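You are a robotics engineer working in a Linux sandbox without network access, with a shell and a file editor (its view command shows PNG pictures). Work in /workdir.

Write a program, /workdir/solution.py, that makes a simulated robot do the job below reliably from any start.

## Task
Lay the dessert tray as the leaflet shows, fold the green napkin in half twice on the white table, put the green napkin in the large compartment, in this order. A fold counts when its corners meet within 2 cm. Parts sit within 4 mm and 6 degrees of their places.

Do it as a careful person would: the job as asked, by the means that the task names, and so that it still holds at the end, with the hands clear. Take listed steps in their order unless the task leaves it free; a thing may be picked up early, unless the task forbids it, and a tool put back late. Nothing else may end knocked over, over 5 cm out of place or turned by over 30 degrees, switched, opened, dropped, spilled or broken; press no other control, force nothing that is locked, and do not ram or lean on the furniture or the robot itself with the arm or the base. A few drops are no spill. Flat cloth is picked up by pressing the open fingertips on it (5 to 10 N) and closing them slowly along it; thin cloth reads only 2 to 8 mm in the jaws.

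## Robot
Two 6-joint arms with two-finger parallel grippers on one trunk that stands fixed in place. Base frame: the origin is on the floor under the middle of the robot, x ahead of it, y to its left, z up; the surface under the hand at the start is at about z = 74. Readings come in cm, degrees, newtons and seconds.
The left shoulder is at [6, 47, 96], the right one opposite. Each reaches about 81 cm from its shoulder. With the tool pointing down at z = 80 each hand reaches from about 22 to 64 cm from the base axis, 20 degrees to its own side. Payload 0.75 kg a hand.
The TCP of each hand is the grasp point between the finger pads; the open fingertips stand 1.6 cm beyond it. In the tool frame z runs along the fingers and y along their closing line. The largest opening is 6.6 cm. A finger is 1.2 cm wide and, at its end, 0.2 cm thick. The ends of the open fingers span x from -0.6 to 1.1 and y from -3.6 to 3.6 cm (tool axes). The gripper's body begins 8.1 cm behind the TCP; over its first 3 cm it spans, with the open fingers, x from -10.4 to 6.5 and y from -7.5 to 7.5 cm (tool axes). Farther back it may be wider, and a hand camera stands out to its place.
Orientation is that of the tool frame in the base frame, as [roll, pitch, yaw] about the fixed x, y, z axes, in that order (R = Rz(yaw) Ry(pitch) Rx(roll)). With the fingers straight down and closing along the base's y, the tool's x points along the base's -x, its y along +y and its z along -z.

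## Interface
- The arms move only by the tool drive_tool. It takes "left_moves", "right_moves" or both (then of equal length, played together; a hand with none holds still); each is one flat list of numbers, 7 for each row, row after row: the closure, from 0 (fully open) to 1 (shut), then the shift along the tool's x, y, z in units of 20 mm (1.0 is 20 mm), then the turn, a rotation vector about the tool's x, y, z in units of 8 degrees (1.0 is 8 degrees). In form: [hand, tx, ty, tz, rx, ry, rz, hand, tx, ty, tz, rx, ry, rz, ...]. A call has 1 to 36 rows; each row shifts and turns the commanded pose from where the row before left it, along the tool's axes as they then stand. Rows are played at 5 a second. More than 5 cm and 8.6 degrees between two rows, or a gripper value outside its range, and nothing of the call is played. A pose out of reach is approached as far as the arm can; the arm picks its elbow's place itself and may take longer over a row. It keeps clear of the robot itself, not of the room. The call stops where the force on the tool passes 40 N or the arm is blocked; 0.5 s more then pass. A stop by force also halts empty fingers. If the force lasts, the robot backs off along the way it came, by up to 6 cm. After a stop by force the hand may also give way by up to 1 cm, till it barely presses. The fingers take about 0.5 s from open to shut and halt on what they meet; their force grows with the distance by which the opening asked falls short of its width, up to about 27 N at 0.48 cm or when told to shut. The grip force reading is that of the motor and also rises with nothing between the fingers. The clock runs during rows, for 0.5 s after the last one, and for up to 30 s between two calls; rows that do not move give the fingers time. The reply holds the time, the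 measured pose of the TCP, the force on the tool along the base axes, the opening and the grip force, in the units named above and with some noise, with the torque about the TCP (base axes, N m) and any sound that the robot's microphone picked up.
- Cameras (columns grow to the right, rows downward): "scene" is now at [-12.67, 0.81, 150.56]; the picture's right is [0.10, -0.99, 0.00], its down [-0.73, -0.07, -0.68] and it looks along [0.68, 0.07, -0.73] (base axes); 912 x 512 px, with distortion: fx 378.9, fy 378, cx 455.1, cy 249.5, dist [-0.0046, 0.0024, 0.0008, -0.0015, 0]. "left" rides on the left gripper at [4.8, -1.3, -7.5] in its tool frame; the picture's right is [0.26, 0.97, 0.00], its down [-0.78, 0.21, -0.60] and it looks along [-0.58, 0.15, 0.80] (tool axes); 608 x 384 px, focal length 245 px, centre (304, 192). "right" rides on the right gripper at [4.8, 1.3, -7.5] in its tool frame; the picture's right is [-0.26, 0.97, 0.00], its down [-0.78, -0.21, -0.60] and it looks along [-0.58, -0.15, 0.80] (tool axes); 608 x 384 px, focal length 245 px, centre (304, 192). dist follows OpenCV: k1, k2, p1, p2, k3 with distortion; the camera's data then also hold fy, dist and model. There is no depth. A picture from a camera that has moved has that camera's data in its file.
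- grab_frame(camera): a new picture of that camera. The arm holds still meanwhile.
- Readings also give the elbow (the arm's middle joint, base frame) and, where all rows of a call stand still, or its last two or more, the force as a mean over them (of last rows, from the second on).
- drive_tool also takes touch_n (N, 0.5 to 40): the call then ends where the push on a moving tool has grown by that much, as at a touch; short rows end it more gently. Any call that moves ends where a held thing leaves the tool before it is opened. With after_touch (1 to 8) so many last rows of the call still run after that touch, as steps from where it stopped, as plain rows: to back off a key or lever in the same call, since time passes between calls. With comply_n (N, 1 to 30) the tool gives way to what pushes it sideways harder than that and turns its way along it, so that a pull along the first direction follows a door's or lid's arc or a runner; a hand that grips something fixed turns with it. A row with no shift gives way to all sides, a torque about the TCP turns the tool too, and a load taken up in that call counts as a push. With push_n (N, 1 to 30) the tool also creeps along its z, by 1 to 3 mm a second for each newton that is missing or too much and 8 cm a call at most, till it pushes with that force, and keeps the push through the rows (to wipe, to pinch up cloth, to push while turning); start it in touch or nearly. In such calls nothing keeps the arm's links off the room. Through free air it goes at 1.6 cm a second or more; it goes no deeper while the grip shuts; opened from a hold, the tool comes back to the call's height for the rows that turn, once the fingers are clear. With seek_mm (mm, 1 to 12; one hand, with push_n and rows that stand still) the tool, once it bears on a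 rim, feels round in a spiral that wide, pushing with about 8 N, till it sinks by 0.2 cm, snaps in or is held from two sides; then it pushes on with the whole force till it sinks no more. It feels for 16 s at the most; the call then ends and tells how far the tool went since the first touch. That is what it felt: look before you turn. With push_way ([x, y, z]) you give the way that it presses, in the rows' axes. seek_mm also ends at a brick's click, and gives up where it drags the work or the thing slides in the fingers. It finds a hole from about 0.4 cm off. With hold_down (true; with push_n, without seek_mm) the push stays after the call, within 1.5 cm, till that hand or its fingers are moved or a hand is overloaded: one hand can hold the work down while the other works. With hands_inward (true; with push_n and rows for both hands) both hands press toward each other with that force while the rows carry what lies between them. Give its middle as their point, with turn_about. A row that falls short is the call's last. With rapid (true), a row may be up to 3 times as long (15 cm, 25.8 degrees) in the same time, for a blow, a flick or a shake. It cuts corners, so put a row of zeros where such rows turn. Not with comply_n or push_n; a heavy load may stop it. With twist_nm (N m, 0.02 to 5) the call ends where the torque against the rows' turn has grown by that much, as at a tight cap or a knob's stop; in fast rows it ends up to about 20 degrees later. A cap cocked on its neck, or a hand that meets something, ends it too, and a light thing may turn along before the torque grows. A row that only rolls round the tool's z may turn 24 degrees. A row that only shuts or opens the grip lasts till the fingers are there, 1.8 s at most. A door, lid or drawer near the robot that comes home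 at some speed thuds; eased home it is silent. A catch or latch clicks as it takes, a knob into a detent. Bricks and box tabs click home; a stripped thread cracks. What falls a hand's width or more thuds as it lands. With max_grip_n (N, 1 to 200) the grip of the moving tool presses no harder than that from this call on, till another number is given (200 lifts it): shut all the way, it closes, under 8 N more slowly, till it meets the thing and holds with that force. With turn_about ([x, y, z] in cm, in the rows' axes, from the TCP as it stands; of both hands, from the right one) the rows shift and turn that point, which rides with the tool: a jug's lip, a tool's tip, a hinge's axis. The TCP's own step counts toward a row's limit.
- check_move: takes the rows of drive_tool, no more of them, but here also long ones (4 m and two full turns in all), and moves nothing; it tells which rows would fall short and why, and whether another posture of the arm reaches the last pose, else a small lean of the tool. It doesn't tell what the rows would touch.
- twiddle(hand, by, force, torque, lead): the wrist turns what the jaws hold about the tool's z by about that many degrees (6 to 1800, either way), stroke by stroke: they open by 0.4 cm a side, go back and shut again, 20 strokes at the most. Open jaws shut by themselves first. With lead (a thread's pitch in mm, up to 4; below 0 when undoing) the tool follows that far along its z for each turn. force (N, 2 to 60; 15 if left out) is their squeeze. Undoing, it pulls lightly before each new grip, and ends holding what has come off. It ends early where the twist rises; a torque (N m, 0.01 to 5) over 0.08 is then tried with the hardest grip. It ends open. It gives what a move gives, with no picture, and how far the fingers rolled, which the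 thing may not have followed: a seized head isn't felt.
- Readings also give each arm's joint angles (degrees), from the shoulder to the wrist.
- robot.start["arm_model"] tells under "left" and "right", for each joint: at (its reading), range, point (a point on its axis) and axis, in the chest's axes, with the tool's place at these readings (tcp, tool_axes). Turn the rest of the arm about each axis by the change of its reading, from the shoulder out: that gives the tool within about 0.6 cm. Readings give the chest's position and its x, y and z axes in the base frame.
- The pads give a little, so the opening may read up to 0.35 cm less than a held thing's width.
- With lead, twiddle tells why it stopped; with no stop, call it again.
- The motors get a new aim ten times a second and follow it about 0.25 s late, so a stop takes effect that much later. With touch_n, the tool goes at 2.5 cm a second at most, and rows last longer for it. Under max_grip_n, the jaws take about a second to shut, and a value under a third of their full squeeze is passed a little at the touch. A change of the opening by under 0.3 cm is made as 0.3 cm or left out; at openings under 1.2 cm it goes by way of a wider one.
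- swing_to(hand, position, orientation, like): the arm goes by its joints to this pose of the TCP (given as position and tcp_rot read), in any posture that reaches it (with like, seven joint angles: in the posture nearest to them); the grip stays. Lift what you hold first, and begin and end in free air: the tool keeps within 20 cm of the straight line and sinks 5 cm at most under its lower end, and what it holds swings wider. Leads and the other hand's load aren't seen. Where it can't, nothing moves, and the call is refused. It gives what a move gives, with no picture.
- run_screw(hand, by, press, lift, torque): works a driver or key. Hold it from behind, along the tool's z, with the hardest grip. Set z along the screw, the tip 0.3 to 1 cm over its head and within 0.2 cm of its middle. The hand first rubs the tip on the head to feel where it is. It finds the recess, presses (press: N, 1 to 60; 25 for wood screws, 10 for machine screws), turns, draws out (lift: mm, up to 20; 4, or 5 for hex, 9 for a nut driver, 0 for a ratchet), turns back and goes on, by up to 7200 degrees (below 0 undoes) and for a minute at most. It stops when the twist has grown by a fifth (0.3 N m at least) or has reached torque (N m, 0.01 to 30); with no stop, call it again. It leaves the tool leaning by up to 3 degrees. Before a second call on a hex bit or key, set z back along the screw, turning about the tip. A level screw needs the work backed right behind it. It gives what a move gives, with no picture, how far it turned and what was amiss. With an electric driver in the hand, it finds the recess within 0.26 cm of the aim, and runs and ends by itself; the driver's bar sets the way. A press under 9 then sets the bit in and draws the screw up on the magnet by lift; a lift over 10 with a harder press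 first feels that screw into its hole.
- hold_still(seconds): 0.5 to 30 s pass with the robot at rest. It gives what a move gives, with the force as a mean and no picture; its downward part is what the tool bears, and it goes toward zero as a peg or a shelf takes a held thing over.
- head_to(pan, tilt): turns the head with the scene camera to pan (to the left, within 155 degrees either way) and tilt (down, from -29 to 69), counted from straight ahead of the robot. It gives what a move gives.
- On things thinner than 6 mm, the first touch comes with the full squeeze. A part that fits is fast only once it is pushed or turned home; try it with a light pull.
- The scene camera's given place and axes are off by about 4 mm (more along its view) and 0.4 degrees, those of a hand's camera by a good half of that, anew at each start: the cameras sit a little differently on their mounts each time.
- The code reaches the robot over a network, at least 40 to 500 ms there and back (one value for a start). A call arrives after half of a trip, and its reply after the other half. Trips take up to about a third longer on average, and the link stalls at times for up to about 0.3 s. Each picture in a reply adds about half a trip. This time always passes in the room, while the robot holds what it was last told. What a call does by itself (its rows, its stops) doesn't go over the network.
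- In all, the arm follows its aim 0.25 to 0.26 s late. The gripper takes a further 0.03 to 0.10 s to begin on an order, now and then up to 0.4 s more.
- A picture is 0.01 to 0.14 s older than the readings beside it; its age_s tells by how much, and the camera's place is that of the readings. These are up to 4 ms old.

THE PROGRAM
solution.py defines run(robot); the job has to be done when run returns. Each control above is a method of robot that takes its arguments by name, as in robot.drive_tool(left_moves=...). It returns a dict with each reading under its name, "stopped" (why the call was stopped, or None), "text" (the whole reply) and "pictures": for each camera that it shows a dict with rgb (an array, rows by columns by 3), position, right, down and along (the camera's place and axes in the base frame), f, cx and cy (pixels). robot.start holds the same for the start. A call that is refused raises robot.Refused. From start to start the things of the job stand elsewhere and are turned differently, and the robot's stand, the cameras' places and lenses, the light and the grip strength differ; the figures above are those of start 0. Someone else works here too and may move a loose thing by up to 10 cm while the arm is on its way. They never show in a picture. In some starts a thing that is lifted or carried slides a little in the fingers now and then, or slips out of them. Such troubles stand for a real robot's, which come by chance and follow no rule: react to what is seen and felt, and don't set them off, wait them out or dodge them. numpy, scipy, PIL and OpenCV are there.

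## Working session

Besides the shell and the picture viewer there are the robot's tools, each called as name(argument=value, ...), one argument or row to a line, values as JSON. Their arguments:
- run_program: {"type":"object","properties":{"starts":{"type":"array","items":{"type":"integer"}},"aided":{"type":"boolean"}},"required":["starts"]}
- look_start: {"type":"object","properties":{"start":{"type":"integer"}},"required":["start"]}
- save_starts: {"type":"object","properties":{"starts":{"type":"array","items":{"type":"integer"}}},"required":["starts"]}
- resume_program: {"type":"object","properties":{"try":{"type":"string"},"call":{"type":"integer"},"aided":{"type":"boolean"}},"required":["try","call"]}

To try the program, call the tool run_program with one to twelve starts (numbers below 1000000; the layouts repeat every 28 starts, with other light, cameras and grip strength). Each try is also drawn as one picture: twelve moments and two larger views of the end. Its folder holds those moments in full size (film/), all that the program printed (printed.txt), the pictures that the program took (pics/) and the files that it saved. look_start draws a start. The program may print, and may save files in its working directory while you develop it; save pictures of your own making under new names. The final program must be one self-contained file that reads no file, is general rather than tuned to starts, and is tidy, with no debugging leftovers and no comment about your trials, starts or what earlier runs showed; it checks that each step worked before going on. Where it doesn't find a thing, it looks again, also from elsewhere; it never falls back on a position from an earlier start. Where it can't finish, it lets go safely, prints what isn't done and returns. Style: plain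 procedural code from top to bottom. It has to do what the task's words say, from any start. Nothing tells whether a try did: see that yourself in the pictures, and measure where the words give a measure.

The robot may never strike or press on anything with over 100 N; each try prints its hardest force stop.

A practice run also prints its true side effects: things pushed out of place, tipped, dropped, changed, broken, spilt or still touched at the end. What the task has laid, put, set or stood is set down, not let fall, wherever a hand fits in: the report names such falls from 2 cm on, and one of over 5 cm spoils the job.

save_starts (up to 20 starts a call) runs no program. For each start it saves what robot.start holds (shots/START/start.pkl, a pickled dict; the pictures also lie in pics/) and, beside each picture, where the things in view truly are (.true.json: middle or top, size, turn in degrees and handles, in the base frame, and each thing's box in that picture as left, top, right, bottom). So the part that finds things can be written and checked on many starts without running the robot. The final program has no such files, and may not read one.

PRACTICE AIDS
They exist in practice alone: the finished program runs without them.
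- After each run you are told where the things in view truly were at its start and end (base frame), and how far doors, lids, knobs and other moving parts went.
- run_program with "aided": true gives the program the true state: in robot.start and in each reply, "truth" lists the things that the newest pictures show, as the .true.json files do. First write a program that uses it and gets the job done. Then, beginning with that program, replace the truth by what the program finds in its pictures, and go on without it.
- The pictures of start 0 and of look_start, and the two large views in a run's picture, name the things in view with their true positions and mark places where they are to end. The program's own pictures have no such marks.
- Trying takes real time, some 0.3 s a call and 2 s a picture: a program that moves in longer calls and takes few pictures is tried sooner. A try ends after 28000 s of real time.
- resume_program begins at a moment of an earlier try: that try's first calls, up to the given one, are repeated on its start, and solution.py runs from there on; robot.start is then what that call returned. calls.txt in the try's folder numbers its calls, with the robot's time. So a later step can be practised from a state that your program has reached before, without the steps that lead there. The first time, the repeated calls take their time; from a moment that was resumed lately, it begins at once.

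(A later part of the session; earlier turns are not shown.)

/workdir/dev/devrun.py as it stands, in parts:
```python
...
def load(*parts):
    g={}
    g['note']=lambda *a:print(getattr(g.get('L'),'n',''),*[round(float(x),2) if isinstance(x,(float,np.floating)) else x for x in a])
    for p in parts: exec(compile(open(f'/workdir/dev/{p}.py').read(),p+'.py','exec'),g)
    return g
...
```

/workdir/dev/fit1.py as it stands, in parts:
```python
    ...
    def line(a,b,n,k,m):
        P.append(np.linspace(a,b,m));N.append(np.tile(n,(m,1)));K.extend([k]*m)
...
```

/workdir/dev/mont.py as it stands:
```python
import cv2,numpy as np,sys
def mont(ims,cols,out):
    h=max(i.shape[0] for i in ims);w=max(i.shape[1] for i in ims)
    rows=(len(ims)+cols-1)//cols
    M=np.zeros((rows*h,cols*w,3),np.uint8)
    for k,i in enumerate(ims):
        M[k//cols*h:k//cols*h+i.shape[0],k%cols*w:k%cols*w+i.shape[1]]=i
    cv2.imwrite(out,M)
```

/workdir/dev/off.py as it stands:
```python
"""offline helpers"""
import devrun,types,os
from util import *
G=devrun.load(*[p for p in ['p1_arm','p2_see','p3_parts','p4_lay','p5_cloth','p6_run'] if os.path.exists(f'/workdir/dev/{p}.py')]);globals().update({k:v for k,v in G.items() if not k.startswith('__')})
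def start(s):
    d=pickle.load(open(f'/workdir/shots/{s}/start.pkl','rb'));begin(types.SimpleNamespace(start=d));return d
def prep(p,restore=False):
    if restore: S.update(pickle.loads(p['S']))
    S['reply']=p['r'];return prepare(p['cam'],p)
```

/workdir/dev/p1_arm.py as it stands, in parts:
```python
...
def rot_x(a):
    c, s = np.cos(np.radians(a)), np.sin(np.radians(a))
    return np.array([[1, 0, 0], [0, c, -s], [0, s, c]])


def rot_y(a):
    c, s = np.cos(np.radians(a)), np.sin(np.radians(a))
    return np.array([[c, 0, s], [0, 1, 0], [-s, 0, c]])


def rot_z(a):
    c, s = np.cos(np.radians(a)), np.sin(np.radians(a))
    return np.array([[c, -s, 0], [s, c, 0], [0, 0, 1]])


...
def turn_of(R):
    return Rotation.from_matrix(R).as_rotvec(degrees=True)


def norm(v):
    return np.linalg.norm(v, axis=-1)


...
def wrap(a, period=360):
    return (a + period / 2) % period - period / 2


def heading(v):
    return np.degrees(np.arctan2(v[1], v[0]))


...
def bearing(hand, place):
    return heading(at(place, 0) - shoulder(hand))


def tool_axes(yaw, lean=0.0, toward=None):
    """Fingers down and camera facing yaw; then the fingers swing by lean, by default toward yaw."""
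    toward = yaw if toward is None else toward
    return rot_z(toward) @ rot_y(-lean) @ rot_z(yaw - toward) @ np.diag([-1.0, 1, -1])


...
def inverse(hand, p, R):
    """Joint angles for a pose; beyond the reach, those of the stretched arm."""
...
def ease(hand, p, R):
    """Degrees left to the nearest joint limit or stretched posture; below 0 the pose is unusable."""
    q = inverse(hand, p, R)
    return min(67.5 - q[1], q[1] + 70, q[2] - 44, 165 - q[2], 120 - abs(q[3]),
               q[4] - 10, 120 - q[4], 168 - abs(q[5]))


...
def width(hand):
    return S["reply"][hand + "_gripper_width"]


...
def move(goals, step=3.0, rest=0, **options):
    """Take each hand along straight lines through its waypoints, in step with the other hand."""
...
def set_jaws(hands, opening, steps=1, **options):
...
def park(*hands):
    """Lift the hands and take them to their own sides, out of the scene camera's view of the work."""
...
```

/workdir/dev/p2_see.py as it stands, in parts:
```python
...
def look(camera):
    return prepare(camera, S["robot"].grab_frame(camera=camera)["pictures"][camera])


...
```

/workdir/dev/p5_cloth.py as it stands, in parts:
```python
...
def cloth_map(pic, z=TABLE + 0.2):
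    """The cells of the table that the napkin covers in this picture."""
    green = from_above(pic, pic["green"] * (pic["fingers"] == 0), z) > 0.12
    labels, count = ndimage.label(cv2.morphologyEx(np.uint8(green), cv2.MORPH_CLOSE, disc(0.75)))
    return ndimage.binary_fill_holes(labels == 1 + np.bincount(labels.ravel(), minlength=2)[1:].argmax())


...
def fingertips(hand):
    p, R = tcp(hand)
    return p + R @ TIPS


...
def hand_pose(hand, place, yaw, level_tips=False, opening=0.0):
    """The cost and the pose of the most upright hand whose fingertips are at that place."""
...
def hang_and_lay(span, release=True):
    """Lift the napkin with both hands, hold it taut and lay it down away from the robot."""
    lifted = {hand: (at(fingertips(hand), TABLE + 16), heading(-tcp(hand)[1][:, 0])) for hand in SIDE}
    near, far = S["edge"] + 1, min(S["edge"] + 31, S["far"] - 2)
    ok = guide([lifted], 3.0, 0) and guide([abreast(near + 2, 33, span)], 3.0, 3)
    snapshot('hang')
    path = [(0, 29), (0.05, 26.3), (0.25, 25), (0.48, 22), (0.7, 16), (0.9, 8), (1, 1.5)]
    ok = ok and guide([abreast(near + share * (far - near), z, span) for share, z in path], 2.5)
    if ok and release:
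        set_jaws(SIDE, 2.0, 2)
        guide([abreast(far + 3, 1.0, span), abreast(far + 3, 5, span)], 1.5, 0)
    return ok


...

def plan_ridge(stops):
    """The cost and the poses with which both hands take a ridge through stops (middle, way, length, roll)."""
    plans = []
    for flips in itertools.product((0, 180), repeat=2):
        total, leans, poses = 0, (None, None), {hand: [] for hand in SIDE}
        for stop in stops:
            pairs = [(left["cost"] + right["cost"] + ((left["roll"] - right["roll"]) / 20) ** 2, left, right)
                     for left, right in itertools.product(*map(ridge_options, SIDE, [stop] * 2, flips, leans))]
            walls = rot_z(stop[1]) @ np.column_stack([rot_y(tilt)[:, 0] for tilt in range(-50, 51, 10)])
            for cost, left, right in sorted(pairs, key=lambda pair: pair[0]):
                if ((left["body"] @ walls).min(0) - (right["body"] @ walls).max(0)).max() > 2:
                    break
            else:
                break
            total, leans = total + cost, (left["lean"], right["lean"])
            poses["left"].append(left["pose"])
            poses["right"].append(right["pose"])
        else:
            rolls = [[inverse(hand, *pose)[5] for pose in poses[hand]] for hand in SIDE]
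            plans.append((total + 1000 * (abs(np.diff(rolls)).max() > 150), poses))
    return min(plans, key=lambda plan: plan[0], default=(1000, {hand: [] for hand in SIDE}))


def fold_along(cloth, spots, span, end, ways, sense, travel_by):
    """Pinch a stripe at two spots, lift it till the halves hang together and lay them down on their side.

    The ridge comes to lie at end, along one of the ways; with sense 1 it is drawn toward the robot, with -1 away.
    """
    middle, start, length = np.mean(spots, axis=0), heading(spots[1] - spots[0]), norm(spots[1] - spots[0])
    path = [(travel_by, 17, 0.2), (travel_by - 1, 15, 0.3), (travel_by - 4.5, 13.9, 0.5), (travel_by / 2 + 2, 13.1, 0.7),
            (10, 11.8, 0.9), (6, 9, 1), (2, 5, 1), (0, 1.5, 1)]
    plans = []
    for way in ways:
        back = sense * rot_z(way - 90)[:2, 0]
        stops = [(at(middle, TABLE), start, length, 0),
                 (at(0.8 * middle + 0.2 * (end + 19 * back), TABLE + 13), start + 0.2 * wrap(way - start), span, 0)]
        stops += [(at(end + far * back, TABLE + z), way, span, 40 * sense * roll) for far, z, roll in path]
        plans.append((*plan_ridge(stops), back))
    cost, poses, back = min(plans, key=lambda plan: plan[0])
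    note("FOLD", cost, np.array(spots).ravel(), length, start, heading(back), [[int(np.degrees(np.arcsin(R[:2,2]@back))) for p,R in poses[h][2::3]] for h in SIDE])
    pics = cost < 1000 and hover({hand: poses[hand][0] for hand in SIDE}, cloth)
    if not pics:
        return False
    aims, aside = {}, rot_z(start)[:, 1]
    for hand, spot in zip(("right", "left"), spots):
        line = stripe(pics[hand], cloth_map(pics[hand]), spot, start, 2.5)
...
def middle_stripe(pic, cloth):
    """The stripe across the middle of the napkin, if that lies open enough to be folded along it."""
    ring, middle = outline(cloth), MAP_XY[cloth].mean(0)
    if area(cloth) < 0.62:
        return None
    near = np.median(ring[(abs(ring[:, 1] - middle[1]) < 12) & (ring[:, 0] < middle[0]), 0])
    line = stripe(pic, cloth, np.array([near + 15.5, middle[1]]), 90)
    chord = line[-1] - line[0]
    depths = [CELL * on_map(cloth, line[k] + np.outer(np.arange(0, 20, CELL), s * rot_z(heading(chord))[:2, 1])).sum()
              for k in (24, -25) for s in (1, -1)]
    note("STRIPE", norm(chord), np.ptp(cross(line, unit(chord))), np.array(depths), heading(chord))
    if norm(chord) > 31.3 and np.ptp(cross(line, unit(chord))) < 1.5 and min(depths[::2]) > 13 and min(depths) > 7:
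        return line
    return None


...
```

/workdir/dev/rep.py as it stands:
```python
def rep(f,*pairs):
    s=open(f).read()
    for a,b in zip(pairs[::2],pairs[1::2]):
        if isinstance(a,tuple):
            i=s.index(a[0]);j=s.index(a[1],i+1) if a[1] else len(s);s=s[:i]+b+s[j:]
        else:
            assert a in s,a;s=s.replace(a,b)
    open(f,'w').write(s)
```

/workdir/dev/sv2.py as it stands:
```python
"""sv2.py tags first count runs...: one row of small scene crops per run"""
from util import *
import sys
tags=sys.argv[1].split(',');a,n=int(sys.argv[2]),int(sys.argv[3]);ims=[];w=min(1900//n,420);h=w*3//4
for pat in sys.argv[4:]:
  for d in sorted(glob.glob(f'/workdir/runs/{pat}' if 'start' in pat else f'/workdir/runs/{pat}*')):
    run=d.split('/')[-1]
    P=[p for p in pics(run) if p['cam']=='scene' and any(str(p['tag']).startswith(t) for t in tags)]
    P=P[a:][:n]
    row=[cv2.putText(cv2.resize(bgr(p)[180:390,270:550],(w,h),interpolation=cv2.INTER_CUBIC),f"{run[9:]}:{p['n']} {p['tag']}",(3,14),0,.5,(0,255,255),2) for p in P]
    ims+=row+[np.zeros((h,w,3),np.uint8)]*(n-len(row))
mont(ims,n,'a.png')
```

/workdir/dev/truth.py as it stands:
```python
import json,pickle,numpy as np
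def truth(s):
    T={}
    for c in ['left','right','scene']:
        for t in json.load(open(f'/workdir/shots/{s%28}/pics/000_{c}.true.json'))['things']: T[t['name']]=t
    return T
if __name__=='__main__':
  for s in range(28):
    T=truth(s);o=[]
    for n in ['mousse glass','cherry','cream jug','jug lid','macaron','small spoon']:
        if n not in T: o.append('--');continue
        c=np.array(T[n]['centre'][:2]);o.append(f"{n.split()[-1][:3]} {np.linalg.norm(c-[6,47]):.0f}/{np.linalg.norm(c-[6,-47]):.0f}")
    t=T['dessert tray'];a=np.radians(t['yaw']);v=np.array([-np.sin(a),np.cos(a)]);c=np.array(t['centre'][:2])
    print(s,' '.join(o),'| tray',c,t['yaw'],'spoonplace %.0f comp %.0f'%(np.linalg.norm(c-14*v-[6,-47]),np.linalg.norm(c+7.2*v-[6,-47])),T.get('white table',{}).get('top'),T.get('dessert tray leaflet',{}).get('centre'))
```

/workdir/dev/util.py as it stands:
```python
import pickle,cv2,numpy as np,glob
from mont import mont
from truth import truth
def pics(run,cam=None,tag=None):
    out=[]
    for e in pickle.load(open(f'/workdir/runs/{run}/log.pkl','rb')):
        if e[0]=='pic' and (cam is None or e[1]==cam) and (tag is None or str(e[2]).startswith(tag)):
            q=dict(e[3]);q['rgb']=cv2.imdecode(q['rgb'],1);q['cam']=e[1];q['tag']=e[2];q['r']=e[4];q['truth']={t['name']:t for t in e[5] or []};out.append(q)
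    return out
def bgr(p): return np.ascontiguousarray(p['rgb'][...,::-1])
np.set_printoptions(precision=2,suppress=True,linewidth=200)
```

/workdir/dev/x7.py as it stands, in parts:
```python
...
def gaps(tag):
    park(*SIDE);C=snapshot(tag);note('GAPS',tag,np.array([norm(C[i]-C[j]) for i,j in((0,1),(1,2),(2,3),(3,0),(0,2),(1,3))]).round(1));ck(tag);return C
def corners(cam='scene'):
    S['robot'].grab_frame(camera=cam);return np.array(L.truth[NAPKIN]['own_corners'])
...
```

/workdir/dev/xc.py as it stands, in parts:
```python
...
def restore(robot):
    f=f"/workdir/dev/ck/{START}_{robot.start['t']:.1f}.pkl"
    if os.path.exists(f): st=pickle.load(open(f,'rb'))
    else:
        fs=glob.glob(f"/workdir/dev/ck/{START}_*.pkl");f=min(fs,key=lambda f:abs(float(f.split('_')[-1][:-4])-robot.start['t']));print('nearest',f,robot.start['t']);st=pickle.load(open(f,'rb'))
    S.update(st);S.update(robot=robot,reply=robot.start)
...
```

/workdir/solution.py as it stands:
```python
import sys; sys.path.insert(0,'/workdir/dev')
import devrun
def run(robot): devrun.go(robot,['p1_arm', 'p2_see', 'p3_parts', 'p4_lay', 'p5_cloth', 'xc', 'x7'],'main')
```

View /workdir/dev/a.png

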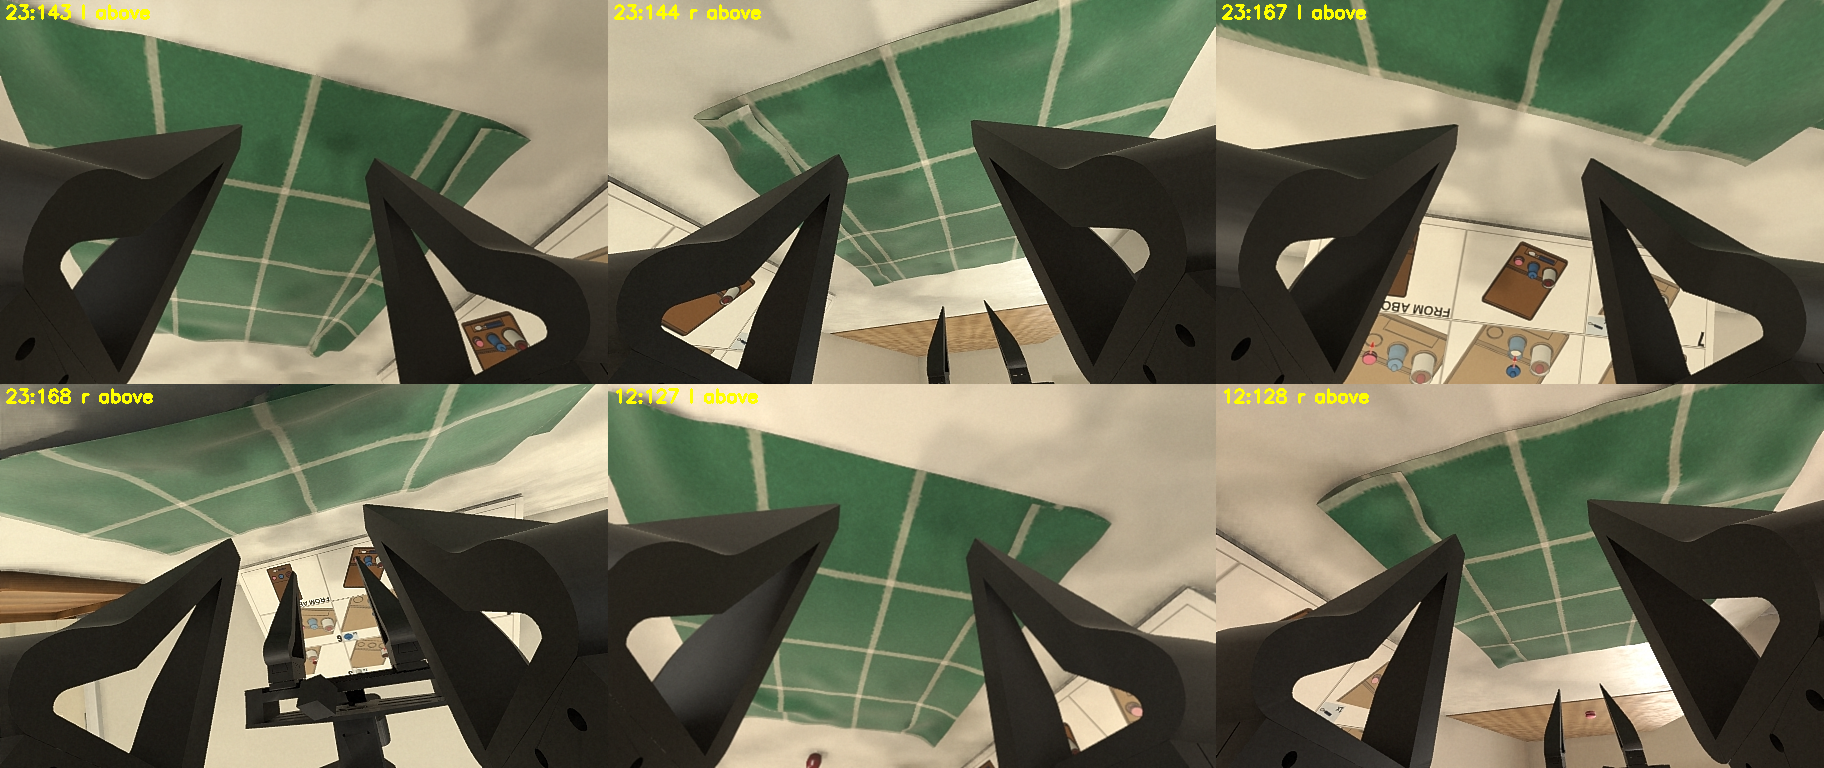

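```bash
cd /workdir/dev; cat use.py mock.py; cat > x10.py <<'E'
def relay(end,way=90,travel_by=23,span=30):
    path = [(travel_by-8, 13, 0.2),(travel_by, 17, 0.2), (travel_by - 1, 15, 0.3), (travel_by - 4.5, 13.9, 0.5), (travel_by / 2 + 2, 13.1, 0.7),
            (10, 11.8, 0.9), (6, 9, 1), (2, 5, 1), (0, 1.5, 1)]
    back=rot_z(way-90)[:2,0]
    cost,poses=plan_ridge([(at((fingertips('left')+fingertips('right'))/2,TABLE+2),90,span,40)]*2+[(at(end + far * back-[0,8*far/23], TABLE + z), way, span, 40 * roll) for far, z, roll in path])
    note('relay',cost,[turn_of(tcp(h)[1].T@poses[h][1][1]) for h in SIDE])
    move({hand: poses[hand][2:4] for hand in SIDE}, step=2.5, rest=3)
    move({hand: poses[hand][4:] for hand in SIDE}, step=1.5, rest=1)
def swing_pose(C,alpha,beta,r,flip,tilt=0,z0=1.2):
    F=rot_z(alpha)@rot_x(beta)@rot_z(-alpha)
    G=at(C,TABLE)+F@rot_z(80)[:,0]*r;G[2]=max(G[2],TABLE+z0)
    yaw=heading(-F[:,1])+flip
    R=rot_y(-tilt)@hand_pose('left',G,yaw)[1][1]
    return G-R@TIPS,R
def show(tag):
    L.tag='s'+tag;C=corners();L.tag='';note(tag,C.round(1).tolist(),'G',fingertips('left'))
def swing(stops):
    G=fingertips('left');C=(G+fingertips('right'))[:2]/2-[2.2,0];flip=180*round(wrap(heading(-tcp('left')[1][:,0])+90)/180)
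    set_jaws(['right'],2.0,2);p,R=tcp('right');move({'right':[(p-5*R[:,2]-[1,0,0],R),(p-6*R[:,2]+[0,-5,8],R)]},step=1.5);park('right')
    show('0')
    for a,b,r,tilt in stops:
        P=swing_pose(C,a,b,r,flip,tilt);note(a,b,'ease',ease('left',*P),inverse('left',*P)[5])
        move({'left':[P]},step=1.2);show(f'{a}_{b}')
    set_jaws(['left'],2.0,2);p,R=tcp('left');move({'left':[(p-5*R[:,2]-[1,0,0],R),(p-6*R[:,2]+[0,0,8],R)]},step=1.5)
    gaps('swung')
def main(robot):
    restore(robot);S['closure']={h:1.0 for h in SIDE}
    relay(np.array([36.,14]))
    swing([(45,45,15,25),(45,90,15,0),(45,130,15,0),(42,160,15,0),(30,165,15,0),(20,168,15,0),(10,170,15,15),(4,173,15,30),(0,180,15,35)])
E
python use.py x7,x10; sed -n 105,110p ../runs/030_start0/calls.txt; python - <<'E'
import pickle
L=pickle.load(open('/workdir/runs/030_start0/log.pkl','rb'))
for e in L:
    if e[0]!='pic' and e[-1] in(107,): print(e[3]['text'])
E
```

```text
"""use.py x4 [main]: write the dev stub and check for undefined names"""
import sys,glob,dis,builtins,types,os,devrun
parts=[os.path.basename(f)[:-3] for f in sorted(glob.glob('/workdir/dev/p[0-9]*.py'))]+['xc']+sys.argv[1].split(',')
g=devrun.load(*parts)
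def walk(c):
    for i in dis.get_instructions(c):
        if i.opname in('LOAD_GLOBAL','LOAD_NAME') and i.argval not in g and not hasattr(builtins,i.argval) and i.argval!='L': print('UNDEFINED',i.argval,c.co_name)
    for k in c.co_consts:
        if isinstance(k,types.CodeType): walk(k)
for v in g.values():
    if isinstance(v,types.FunctionType) and v.__globals__ is g: walk(v.__code__)
open('/workdir/solution.py','w').write(f"import sys; sys.path.insert(0,'/workdir/dev')\nimport devrun\ndef run(robot): devrun.go(robot,{parts},'{sys.argv[2] if len(sys.argv)>2 else 'main'}')\n");print('ok',parts)
"""mock.py start run: dry run of the stub with kinematic arms and canned pictures"""
from off import *
import sys,os,itertools
from scipy.spatial.transform import Rotation
s=int(sys.argv[1]);P=pics(sys.argv[2]);seq=[int(a) for a in sys.argv[3:]]
class Mock:
    Refused=RuntimeError
    def __init__(m):
        m.start=pickle.load(open(f'/workdir/shots/{s}/start.pkl','rb'));m.start['truth']=list(truth(s).values());m.r={k:v for k,v in m.start.items() if k!='pictures'};m.r['stopped']=None;m.k=0
    def drive_tool(m,**k):
        for h in SIDE:
            if h+'_moves' not in k: continue
            p=np.array(m.r[h+'_position']);R=Rotation.from_euler('xyz',m.r[h+'_tcp_rot'],degrees=True).as_matrix();rows=np.reshape(k[h+'_moves'],(-1,7));worst=99
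            for row in rows: p=p+R@row[1:4]*2;R=R@rot_vec(row[4:]*8);worst=min(worst,ease(h,p,R))
            if worst<-6: print('  mock: ease',h,round(worst),p)
            m.r={**m.r,h+'_position':list(p),h+'_tcp_rot':list(Rotation.from_matrix(R).as_euler('xyz',degrees=True)),h+'_gripper_width':max(6.6*(1-row[0]),.2),'t':m.r['t']+len(rows)/5+.5}
        return m.r
    def head_to(m,**k): return m.r
    def hold_still(m,**k): return m.r
    def grab_frame(m,camera):
        c=[p for p in P if p['cam']==camera]
        if camera=='scene': p=min(c,key=lambda p:abs(p['n']-seq[min(m.k,len(seq)-1)]));m.k+=1
        else: p=min(c,key=lambda p:100*(p['tag']!='above')+abs(p['n']-seq[min(m.k-1,len(seq)-1)]-3)+0*norm(np.array(p['r'][camera+'_position'])-m.r[camera+'_position']))
        return {**m.r,'pictures':{camera:p}}
os.makedirs(f'/tmp/m_start{s}',exist_ok=True);os.chdir(f'/tmp/m_start{s}');g={};exec(open('/workdir/solution.py').read(),g);g['run'](Mock());print(open('out.txt').read())
ok ['p1_arm', 'p2_see', 'p3_parts', 'p4_lay', 'p5_cloth', 'xc', 'x7', 'x10']
105 315.4 s drive_tool
106 315.9 s grab_frame
107 321.7 s drive_tool
108 322.1 s grab_frame
109 323.9 s drive_tool
110 327.0 s drive_tool
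t: 321.7
left_position: [34.35, 19.25, 76.92]
left_tcp_rot: [140.9, 1.6, 93.1]
left_force: [1.1, -0.3, 3.0]
left_torque: [-0.25, 0.26, -0.22]
left_gripper_width: 0.21
left_grip_force: 26.9
left_joint angles: [60.7, 28.3, 0.0, 126.8, -84.1, 34.0, 50.8]
left_elbow: [15.49, 30.01, 119.61]
right_position: [34.01, -9.43, 77.05]
right_tcp_rot: [-139.2, 1.4, -87.8]
right_force: [1.4, 4.7, 4.1]
right_torque: [-0.12, -0.12, -0.2]
right_gripper_width: 0.24
right_grip_force: 4.4
right_joint angles: [67.8, 36.0, 0.0, 109.1, -71.4, 38.3, 36.0]
right_elbow: [14.5, -26.2, 116.81]
left joints allow a turn about the tool's z of: [220.0, -120.0]
right joints allow a turn about the tool's z of: [140.0, -60.0]
chest position: [-0.02, -0.0, 96.0]
chest axes: [[1.0, 0.0, 0.0], [0.0, 1.0, 0.0], [0.0, 0.0, 1.0]]
head pan, tilt: [0.1, 50.0]
```

```bash
cd /workdir/dev; python - <<'E'
from rep import rep
rep('p5_cloth.py','''def plan_ridge(stops):''','''def plan_ridge(stops, sides=None):''',
'''    for flips in itertools.product((0, 180), repeat=2):''','''    for flips in sides or itertools.product((0, 180), repeat=2):''',
'''def fold_along(cloth, spots, span, end, ways, sense, travel_by):''','''def fold_along(cloth, spots, span, end, ways, sense, travel_by, sides=None):''',
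'''plan_ridge(stops), back))''','''plan_ridge(stops, sides), back))''',
'''    set_jaws(SIDE, 2.0, 2)
    move({hand: [(p - 5 * R''','''    if sides:
        return True
    set_jaws(SIDE, 2.0, 2)
    move({hand: [(p - 5 * R''')
s=open('x10.py').read()
s=s[:s.index('def main')]+'''def first():
    pic=look('scene');cloth=cloth_map(pic);line=middle_stripe(pic,cloth)
    spots=[line[abs(norm(line-tip)-1.5).argmin()] for tip in line[[0,-1]]];x=max(35,S['edge']+5)
    ok=fold_along(cloth,spots,30.0,np.array([x,14]),[90],1,min(23,S['far']-x),[(180,0),(180,180)]);ck('held');return ok
def main(robot):
    restore(robot);first()
    swing([(45,45,15,25),(45,90,15,0),(45,130,15,0),(42,160,15,0),(30,165,15,0),(20,168,15,0),(10,170,15,15),(4,173,15,30),(0,180,15,35)])
'''
open('x10.py','w').write(s)
E
python use.py x7,x10; cat > t26.py <<'E'
import devrun,pickle,numpy as np
g=devrun.load('p1_arm','p2_see','p3_parts','p4_lay','p5_cloth','x10');globals().update(g)
S.update(pickle.load(open('ck/0_278.6.pkl','rb')))
for ey in (8,11,14):
  for way in(80,90,100):
    travel_by=23;end=np.array([35,ey]);middle=np.array([45.5,5.2]);start=98;span=30;sense=1
    path = [(travel_by, 17, 0.2), (travel_by - 1, 15, 0.3), (travel_by - 4.5, 13.9, 0.5), (travel_by / 2 + 2, 13.1, 0.7),(10, 11.8, 0.9), (6, 9, 1), (2, 5, 1), (0, 1.5, 1)]
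    back = sense * rot_z(way - 90)[:2, 0]
    stops = [(at(middle, TABLE), start, 29, 0),(at(0.8 * middle + 0.2 * (end + 19 * back), TABLE + 13), start + 0.2 * wrap(way - start), span, 0)]
    stops += [(at(end + far * back, TABLE + z), way, span, 40 * sense * roll) for far, z, roll in path]
    for f in((180,0),(0,0),(0,180)):
        c,P=plan_ridge(stops,[f]);print(ey,way,f,round(c,1),[int(inverse('left',*p)[5]) for p in P['left']][::3])
for a,b,r,t in [(45,45,15,25),(45,90,15,0),(45,130,15,0),(42,160,15,0),(30,165,15,0),(20,168,15,0),(10,170,15,15),(4,173,15,30),(0,180,15,35)]:
    P=swing_pose(np.array([33,14]),a,b,r,180,t);print(a,b,P[0],P[1][:,2],round(ease('left',*P)),inverse('left',*P)[3:])
E
python t26.py
```

```text
ok ['p1_arm', 'p2_see', 'p3_parts', 'p4_lay', 'p5_cloth', 'xc', 'x7', 'x10']
8 80 (180, 0) 1007.7 [-133, -104, -139, 133]
8 80 (0, 0) 7.4 [45, 74, 38, -45]
8 80 (0, 180) 1009.7 [45, 74, -34, -45]
8 90 (180, 0) 1009.1 [-133, -123, -138, 119]
8 90 (0, 0) 7.8 [45, 55, 21, -44]
8 90 (0, 180) 1009.2 [45, 55, 21, -44]
8 100 (180, 0) 1015.2 [-133, -135, -145, 141]
8 100 (0, 0) 12.1 [45, 31, 6, -36]
8 100 (0, 180) 1013.6 [45, 44, 6, -36]
11 80 (180, 0) 1008.5 [-133, -109, -136, 139]
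11 80 (0, 0) 7.7 [45, 69, 30, -14]
11 80 (0, 180) 1009.9 [45, 69, 3, -14]
11 90 (180, 0) 1009.9 [-133, -120, -135, 128]
11 90 (0, 0) 9.0 [45, 58, 17, -49]
11 90 (0, 180) 1010.3 [45, 58, 43, -49]
11 100 (180, 0) 1018.3 [-133, -145, -150, 136]
11 100 (0, 0) 16.0 [45, 34, 8, -29]
11 100 (0, 180) 1016.3 [45, 34, 8, -29]
14 80 (180, 0) 1009.4 [-133, -106, -146, 134]
14 80 (0, 0) 8.8 [45, 72, 32, -44]
14 80 (0, 180) 1010.7 [45, 72, -31, -44]
14 90 (180, 0) 1012.4 [-133, -116, -151, 123]
14 90 (0, 0) 11.6 [45, 62, 19, -55]
14 90 (0, 180) 1012.8 [45, 62, 48, -55]
14 100 (180, 0) 1021.5 [-133, -141, -146, 145]
14 100 (0, 0) 20.1 [45, 37, 10, -33]
14 100 (0, 180) 1020.7 [45, 37, 10, -43]
45 45 [36.77 27.36 81.56] [ 0.42  0.   -0.91] 6 [  45.82   22.91 -162.31]
45 90 [41.96 22.96 84.2 ] [ 0.  0. -1.] 42 [  0.    56.8  -78.77]
45 130 [45.97 18.86 82.19] [ 0.  0. -1.] 31 [  0.    61.22 -47.42]
42 160 [47.74 15.6  78.79] [ 0.14 -0.1  -0.98] 28 [ -0.06  46.19 -32.67]
30 165 [47.02  9.22 78.61] [ 0.13 -0.12 -0.98] 21 [ -0.02  51.96 -13.5 ]
20 168 [44.45  4.55 78.34] [ 0.12 -0.13 -0.98] 18 [ 0.   54.57  1.75]
10 170 [40.    1.09 78.02] [ 0.36 -0.14 -0.92] 22 [20.49 40.75 -0.83]
4 173 [36.72 -0.3  77.14] [ 0.58 -0.14 -0.8 ] 22 [ 51.43  37.1  -21.26]
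0 180 [34.55 -0.91 76.45] [ 0.64 -0.15 -0.75] 21 [ 61.31  39.25 -25.05]
```

```bash
cd /workdir/dev; python - <<'E'
from rep import rep
rep('x10.py','''    R=rot_y(-tilt)@hand_pose('left',G,yaw)[1][1]
    return G-R@TIPS,R''','''    for lag in range(0,90,5):
        R=rot_y(-tilt)@tool_axes(yaw+lag,10*(alpha<44),bearing('left',G));q=inverse('left',G-R@TIPS,R)
        if -120<q[5]<163: break
    return G-R@TIPS,R''','np.array([x,14]),[90],1,min(23,S[\'far\']-x),[(180,0),(180,180)]','np.array([x,12]),[90],1,min(23,S[\'far\']-x),[(0,0)]')
E
sed -i 's/a,b,r,180,t)/a,b,r,0,t)/; s/for ey in (8,11,14)/for ey in ()/' t26.py; python t26.py; python use.py x7,x10; python mock.py 0 030_start0 88 88 88 2>&1 | tail -5
```

```text
45 45 [36.65 26.62 81.51] [ 0.42  0.   -0.91] 14 [45.56 23.6  16.91]
45 90 [41.42 22.42 84.2 ] [ 0.  0. -1.] 43 [  0.    56.64 100.24]
45 130 [45.23 18.7  82.19] [ 0.  0. -1.] 32 [  0.    60.47 131.92]
42 160 [46.99 15.65 78.68] [ 0.14 -0.1  -0.98] 21 [  0.06  45.08 146.76]
30 165 [46.35  9.55 78.49] [ 0.13 -0.12 -0.98] 7 [  0.03  50.51 161.24]
20 168 [43.88  5.01 78.21] [ 0.12 -0.13 -0.98] 6 [  0.03  52.97 161.62]
10 170 [39.68  1.73 77.8 ] [ 0.36 -0.14 -0.92] 10 [ 21.09  39.34 158.44]
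4 173 [36.69  0.45 76.98] [ 0.58 -0.14 -0.8 ] 11 [ 52.84  36.11 157.26]
0 180 [34.62 -0.16 76.36] [ 0.64 -0.15 -0.75] 15 [ 62.77  38.43 153.42]
ok ['p1_arm', 'p2_see', 'p3_parts', 'p4_lay', 'p5_cloth', 'xc', 'x7', 'x10']
46 0_180 [[51.5, 28.7, 74.1], [48.9, 20.3, 74.1], [41.5, 24.0, 74.1], [47.7, 41.0, 74.1]] G [35.02 -3.41 77.27]
51 swung open 0.21 top 80.8 [[51.5, 28.7, 74.1], [48.9, 20.3, 74.1], [41.5, 24.0, 74.1], [47.7, 41.0, 74.1]] w 2.0 2.0 real 2
51 GAPS swung [ 8.8  8.3 18.1 12.9 11.  20.7]
real 2
```

resume_program(
  try="030_start0",
  call=89,
  aided=true,
)

```text
start 0: the program ran to its end; ended at 280 s after 1 calls; force stops 0; side effects: none; picture: runs/031_start0/film.png
truly, at the start (base frame, cm): dessert tray middle [49.9, -26.4, 75.0], turned -95.0 degrees; mousse glass middle [43.3, 8.3, 77.2], turned 62.0 degrees; cherry middle [34.7, 3.6, 75.0], turned -52.0 degrees; cream jug middle [46.9, -6.0, 76.5], turned -125.0 degrees; jug lid middle [55.7, -5.9, 75.3], turned -72.0 degrees; macaron middle [55.5, 1.4, 75.0], turned -144.0 degrees; small spoon middle [28.4, 12.0, 74.5], turned 133.0 degrees; green napkin middle [46.1, 29.7, 76.3], its own corners [[51.5, 28.7, 74.1], [48.9, 20.3, 74.1], [41.5, 24.0, 74.1], [47.7, 41.0, 74.1]], 21% lying open; white table top [52.5, 10.0, 74.0], turned -90.0 degrees; large compartment top [57.1, -27.1, 74.5], turned -95.0 degrees; dessert tray leaflet middle [71.9, 15.4, 87.3], turned -86.0 degrees
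truly, at the end (base frame, cm): dessert tray middle [49.9, -26.4, 75.0], turned -95.0 degrees; mousse glass middle [60.5, 80.9, 77.2], turned 132.0 degrees; cherry middle [47.5, 82.1, 75.0], turned 45.0 degrees; cream jug middle [41.4, -26.3, 77.5], turned -143.0 degrees; jug lid middle [36.8, -16.5, 75.9], turned -68.0 degrees; macaron middle [42.3, 82.2, 75.0], turned -58.0 degrees; small spoon middle [36.8, 79.2, 74.5], turned -120.0 degrees; green napkin middle [44.8, 4.6, 74.4], its own corners [[31.9, -13.4, 74.4], [52.0, -8.7, 75.7], [53.8, 21.3, 74.2], [27.5, 19.0, 74.7]], 78% lying open; white table top [52.5, 10.0, 74.0], turned -90.0 degrees; large compartment top [57.1, -27.1, 74.5], turned -95.0 degrees
                                                         ~~~~^^^^^^^^
TypeError: 'NoneType' object is not subscriptable
```

```bash
cd /workdir/dev; d=$(ls -d ../runs/* | tail -1); cut -c1-200 $d/out.txt; python sv2.py s 0 12 $(basename $d); python - <<'E'
import cv2,numpy as np
from util import *
run=sorted(glob.glob('/workdir/runs/*'))[-1].split('/')[-1]
P=[p for p in pics(run) if p['cam']=='scene' and str(p['tag']).startswith('s')]
mont([cv2.putText(cv2.resize(bgr(p)[180:390,270:550],(420,315),interpolation=cv2.INTER_CUBIC),f"{p['n']} {p['tag']}",(3,14),0,.5,(0,255,255),2) for p in P],4,'a.png')
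E
```

```text
1 STRIPE 31.14 0.67 [16.5  11.25 16.5  13.5 ] 97.71
Traceback (most recent call last):
  File "/workdir/dev/devrun.py", line 33, in go
    try: g[main](L)
         ~~~~~~~^^^
  File "x10.py", line 33, in main
    restore(robot);first()
                   ~~~~~^^
  File "x10.py", line 30, in first
    spots=[line[abs(norm(line-tip)-1.5).argmin()] for tip in line[[0,-1]]];x=max(35,S['edge']+5)
                                                             ~~~~^^^^^^^^
TypeError: 'NoneType' object is not subscriptable
real 3Traceback (most recent call last):
  File "<stdin>", line 5, in <module>
  File "/workdir/dev/mont.py", line 3, in mont
    h=max(i.shape[0] for i in ims);w=max(i.shape[1] for i in ims)
ValueError: max() iterable argument is empty
```

View /workdir/dev/a.png

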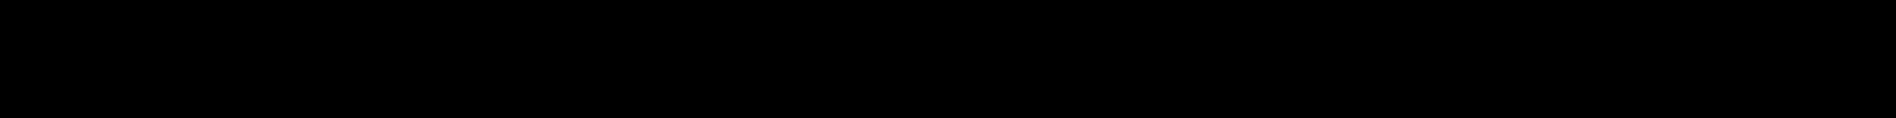

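```bash
cd /workdir/dev; sed -i 's/norm(chord) > 31.3/norm(chord) > 30.8/' p5_cloth.py; cat > last.py <<'E'
"""last.py [tagprefix,..] [cols]: out.txt and tagged pictures of the newest run"""
import cv2,numpy as np,sys
from util import *
run=sorted(glob.glob('/workdir/runs/*'))[-1].split('/')[-1]
print(run);print(''.join(l[:210].rstrip()+'\n' for l in open(f'/workdir/runs/{run}/out.txt') if 'differ' not in l))
tags=tuple(sys.argv[1].split(',')) if len(sys.argv)>1 else ('',)
P=[p for p in pics(run) if p['tag'] and p['tag']!='above' and str(p['tag']).startswith(tags)]
n=int(sys.argv[2]) if len(sys.argv)>2 else 5;w=min(1700//n,420)
if P: mont([cv2.putText(cv2.resize(bgr(p)[180:390,270:550] if p['cam']=='scene' else bgr(p),(w,w*3//4),interpolation=cv2.INTER_CUBIC),f"{p['n']} {p['tag']}",(3,14),0,.5,(0,255,255),2) for p in P],min(n,len(P)),'a.png')
E
```

```text
(no output)
```

resume_program(
  try="030_start0",
  call=89,
  aided=true,
)

```text
start 0: the program ran to its end; ended at 383 s after 52 calls; force stops 0; side effects: none; picture: runs/032_start0/film.png
truly, at the start (base frame, cm): dessert tray middle [49.9, -26.4, 75.0], turned -95.0 degrees; mousse glass middle [43.3, 8.3, 77.2], turned 62.0 degrees; cherry middle [34.7, 3.6, 75.0], turned -52.0 degrees; cream jug middle [46.9, -6.0, 76.5], turned -125.0 degrees; jug lid middle [55.7, -5.9, 75.3], turned -72.0 degrees; macaron middle [55.5, 1.4, 75.0], turned -144.0 degrees; small spoon middle [28.4, 12.0, 74.5], turned 133.0 degrees; green napkin middle [46.1, 29.7, 76.3], its own corners [[51.5, 28.7, 74.1], [48.9, 20.3, 74.1], [41.5, 24.0, 74.1], [47.7, 41.0, 74.1]], 21% lying open; white table top [52.5, 10.0, 74.0], turned -90.0 degrees; large compartment top [57.1, -27.1, 74.5],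 turned -95.0 degrees; dessert tray leaflet middle [71.9, 15.4, 87.3], turned -86.0 degrees
truly, at the end (base frame, cm): dessert tray middle [49.9, -26.4, 75.0], turned -95.0 degrees; mousse glass middle [60.5, 80.9, 77.2], turned 132.0 degrees; cherry middle [47.5, 82.1, 75.0], turned 45.0 degrees; cream jug middle [41.4, -26.3, 77.5], turned -143.0 degrees; jug lid middle [36.8, -16.5, 75.9], turned -68.0 degrees; macaron middle [42.3, 82.2, 75.0], turned -58.0 degrees; small spoon middle [36.8, 79.2, 74.5], turned -120.0 degrees; green napkin middle [42.4, 3.2, 74.3], its own corners [[49.6, -4.3, 74.1], [49.8, -5.0, 74.2], [50.0, -5.2, 74.3], [51.2, -3.4, 74.4]], 27% lying open; white table top [52.5, 10.0, 74.0], turned -90.0 degrees; large compartment top [57.1, -27.1, 74.5], turned -95.0 degrees
```

```bash
cd /workdir/dev; python last.py s 4
```

```text
032_start0
1 STRIPE 31.39 0.67 [16.5  11.25 16.5  13.5 ] 97.69
1 FOLD 9.03 [47.54 -8.86 43.58 19.27] 28.41 98.01 0.0 [[19, 19, 39], [27, 19, 39]]
4 aim right [47.54 -8.86 74.13] -0.0
4 aim left [43.58 19.27 74.07] -0.0
5 fpre  along [ 16.4  -4.2 -10.2  16.2] aside [ 16.4  14.5 -14.9 -16.3] z [0.4 1.7 0.2 0.7] 5.4 5.37 28.93
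16 press right lean 16 f 5.7 [ 0.28 -0.16 -0.18]
16 press left lean 8 f 8.4 [ 0.15  0.15 -0.11]
17 shut right 0.21 [ 0.44 -0.46 -0.2 ]
17 shut left 0.21 [ 0.48  0.39 -0.11]
19 fheld  along [13.6 -2.6 -6.9 13.8] aside [ 17.   14.5 -16.  -15.9] z [0.4 1.5 0.1 0.7] 0.21 0.21 28.25
21 fhang  along [0.1 3.1 2.5 0.5] aside [-16.5 -17.2  15.6  15.8] z [2.6 3.5 3.2 2.6] 0.21 0.18 29.54
23 fdown  along [14.9 15.6 14.6 14.6] aside [-16.6 -16.7  16.4  16.5] z [0.1 0.1 0.5 0.1] 0.21 0.18 29.97
24 CHECKPOINT held 331.1
28 0 [[49.7, -4.3, 74.1], [50.4, -4.4, 74.1], [49.7, 28.8, 74.5], [49.9, 28.9, 74.1]] G [35.02 27.39 75.38]
28 45 45 ease 15.49 16.14
30 45_45 [[49.7, -4.2, 74.1], [50.4, -4.3, 74.1], [49.2, 28.9, 74.4], [49.4, 29.0, 74.1]] G [37.39 25.26 80.21]
30 45 90 ease 41.05 98.18
32 45_90 [[49.7, -4.2, 74.1], [50.4, -4.3, 74.1], [47.8, 28.7, 74.5], [47.8, 28.8, 74.1]] G [41.57 20.77 82.67]
32 45 130 ease 30.3 130.11
34 45_130 [[49.7, -4.2, 74.1], [50.4, -4.3, 74.1], [49.7, 28.0, 75.1], [48.0, 28.7, 74.8]] G [45.53 16.91 80.47]
34 42 160 ease 22.9 145.1
36 42_160 [[49.7, -4.2, 74.1], [50.4, -4.3, 74.1], [52.6, 24.9, 74.1], [48.7, 27.6, 75.8]] G [47.36 13.59 77.17]
36 30 165 ease 8.21 159.79
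38 30_165 [[49.7, -4.2, 74.1], [50.4, -4.3, 74.1], [56.5, 16.2, 74.1], [54.6, 19.8, 74.1]] G [46.81  7.33 77.07]
38 20 168 ease 7.67 160.33
40 20_168 [[49.7, -4.2, 74.1], [50.4, -4.3, 74.1], [56.7, 8.7, 74.1], [56.3, 11.8, 74.2]] G [44.32  2.79 76.62]
40 10 170 ease 9.22 158.78
42 10_170 [[49.7, -4.2, 74.1], [50.1, -4.6, 74.2], [54.6, 1.3, 74.1], [55.1, 3.7, 74.2]] G [40.32 -0.5  76.25]
42 4 173 ease 7.67 160.33
44 4_173 [[49.7, -4.2, 74.1], [50.0, -4.8, 74.4], [51.8, -3.2, 74.1], [52.9, -1.0, 74.1]] G [37.54 -2.04 75.82]
44 0 180 ease 10.89 157.11
46 0_180 [[49.6, -4.4, 74.1], [49.8, -5.0, 74.2], [50.0, -5.2, 74.3], [51.2, -3.4, 74.4]] G [35.65 -2.74 75.4 ]
51 swung open 0.27 top 75.9 [[49.6, -4.3, 74.1], [49.8, -5.0, 74.2], [50.0, -5.2, 74.3], [51.2, -3.4, 74.4]] w 1.98 1.98 real 267
51 GAPS swung [0.7 0.3 2.2 1.9 1.  2.1]
52 CHECKPOINT swung 382.4
real 268
```

View /workdir/dev/a.png

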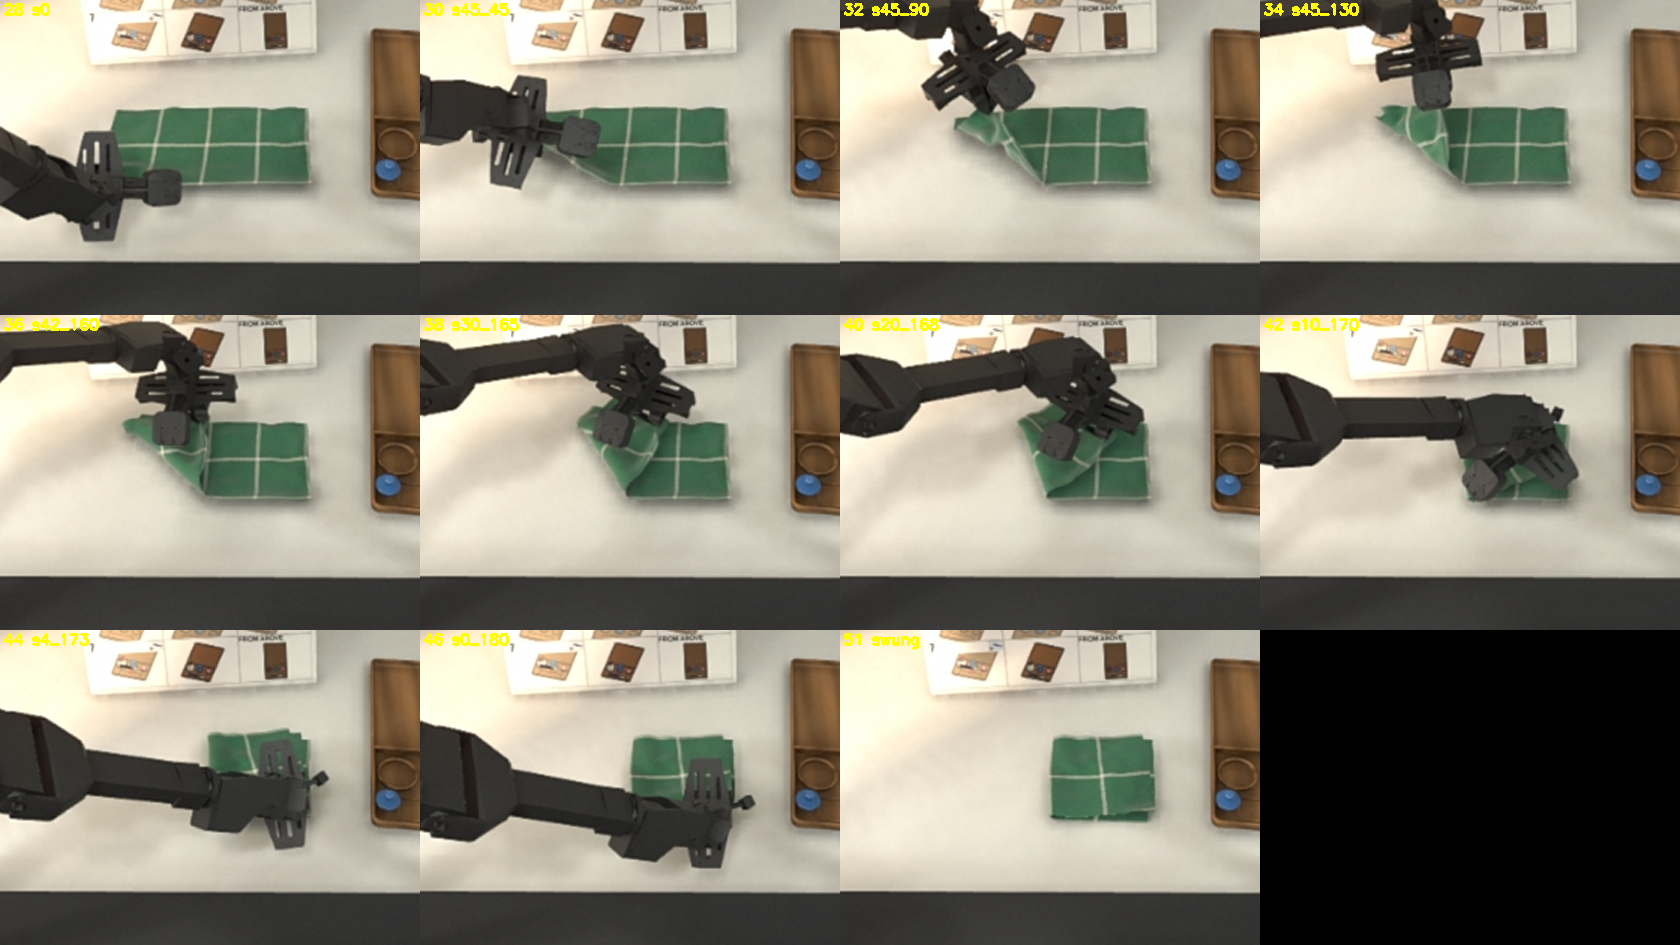

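```bash
cd /workdir/dev; grep -n "331.1" ../runs/032_start0/calls.txt; cat > x11.py <<'E'
def corner_gaps(tag):
    L.tag='s'+tag;C=corners();L.tag='';G=fingertips('left')
    note(tag,'K',C[:,:2].round(1).tolist(),'inner-outer',(C[2]-C[3])[:2].round(1),(C[1]-C[0])[:2].round(1),'top',L.truth[NAPKIN]['top_z'],'G',G,width('left'))
def main(robot):
    restore(robot)
    G=fingertips('left');C=(G+fingertips('right'))[:2]/2-[2.2,0];P0=tcp('left')
    set_jaws(['right'],2.0,2);p,R=tcp('right');move({'right':[(p-5*R[:,2]-[1,0,0],R),(p-6*R[:,2]+[0,-22,12],R)]},step=2.5)
    def go(stops,step=1.5): move({'left':[swing_pose(C,a,b,r,0,t) for a,b,r,t in stops]},step=step)
    go([(45,45,15,25),(42,90,15,0),(32,120,15,0)]);corner_gaps('a')
    go([(22,135,15,0)]);corner_gaps('b')
    go([(12,145,15,0)]);corner_gaps('c')
    go([(4,155,15,15)]);corner_gaps('d')
    go([(0,168,15,30),(0,180,15,35)]);corner_gaps('high')
    go([(-2,160,15,20),(-3,140,15,20),(-2,160,15,30),(0,180,15,35)]);corner_gaps('lifted')
    go([(-4,180,15,35)]);corner_gaps('over')
    go([(0,180,15,35)]);corner_gaps('back')
    go([(0,180,17,35)]);corner_gaps('pull')
    go([(0,180,13,35)]);corner_gaps('push')
    go([(0,180,15,35)]);corner_gaps('back')
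    go([(4,173,15,30),(10,175,15,15),(20,175,15,0)]);corner_gaps('rev')
    go([(10,180,15,15),(4,180,15,30),(0,180,15,35)]);corner_gaps('low')
    go([(4,173,15,30),(10,170,15,15),(20,168,15,0),(30,165,15,0),(45,160,15,0)]);corner_gaps('rev')
    go([(50,130,15,0),(50,90,15,0),(50,45,15,25)]);move({'left':[P0]},step=1.5);corner_gaps('undone')
E
python use.py x7,x10,x11
```

```text
113:113 331.1 s hold_still
ok ['p1_arm', 'p2_see', 'p3_parts', 'p4_lay', 'p5_cloth', 'xc', 'x7', 'x10', 'x11']
```

resume_program(
  try="032_start0",
  call=113,
  aided=true,
)

```text
start 0: the program ran to its end; ended at 389 s after 33 calls; force stops 0; side effects: dt napkin is still touched; picture: runs/033_start0/film.png
truly, at the start (base frame, cm): dessert tray middle [49.9, -26.4, 75.0], turned -95.0 degrees; mousse glass middle [43.3, 8.3, 77.2], turned 62.0 degrees; cherry middle [34.7, 3.6, 75.0], turned -52.0 degrees; cream jug middle [46.9, -6.0, 76.5], turned -125.0 degrees; jug lid middle [55.7, -5.9, 75.3], turned -72.0 degrees; macaron middle [55.5, 1.4, 75.0], turned -144.0 degrees; small spoon middle [28.4, 12.0, 74.5], turned 133.0 degrees; green napkin middle [46.1, 29.7, 76.3], its own corners [[51.5, 28.7, 74.1], [48.9, 20.3, 74.1], [41.5, 24.0, 74.1], [47.7, 41.0, 74.1]], 21% lying open; white table top [52.5, 10.0, 74.0], turned -90.0 degrees; large compartment top [57.1, -27.1, 74.5], turned -95.0 degrees; dessert tray leaflet middle [71.9, 15.4, 87.3], turned -86.0 degrees
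truly, at the end (base frame, cm): dessert tray middle [49.9, -26.4, 75.0], turned -95.0 degrees; mousse glass middle [60.5, 80.9, 77.2], turned 132.0 degrees; cherry middle [47.5, 82.1, 75.0], turned 45.0 degrees; cream jug middle [41.4, -26.3, 77.5], turned -143.0 degrees; jug lid middle [36.8, -16.5, 75.9], turned -68.0 degrees; macaron middle [42.3, 82.2, 75.0], turned -58.0 degrees; small spoon middle [36.8, 79.2, 74.5], turned -120.0 degrees; green napkin middle [41.4, 12.0, 74.2], its own corners [[48.1, -4.9, 74.1], [48.0, -5.4, 74.3], [50.3, 28.0, 74.2], [49.7, 28.4, 74.1]], 49% lying open; white table top [52.5, 10.0, 74.0], turned -90.0 degrees; large compartment top [57.1, -27.1, 74.5], turned -95.0 degrees; dessert tray leaflet middle [71.9, 15.4, 87.3], turned -86.0 degrees
```

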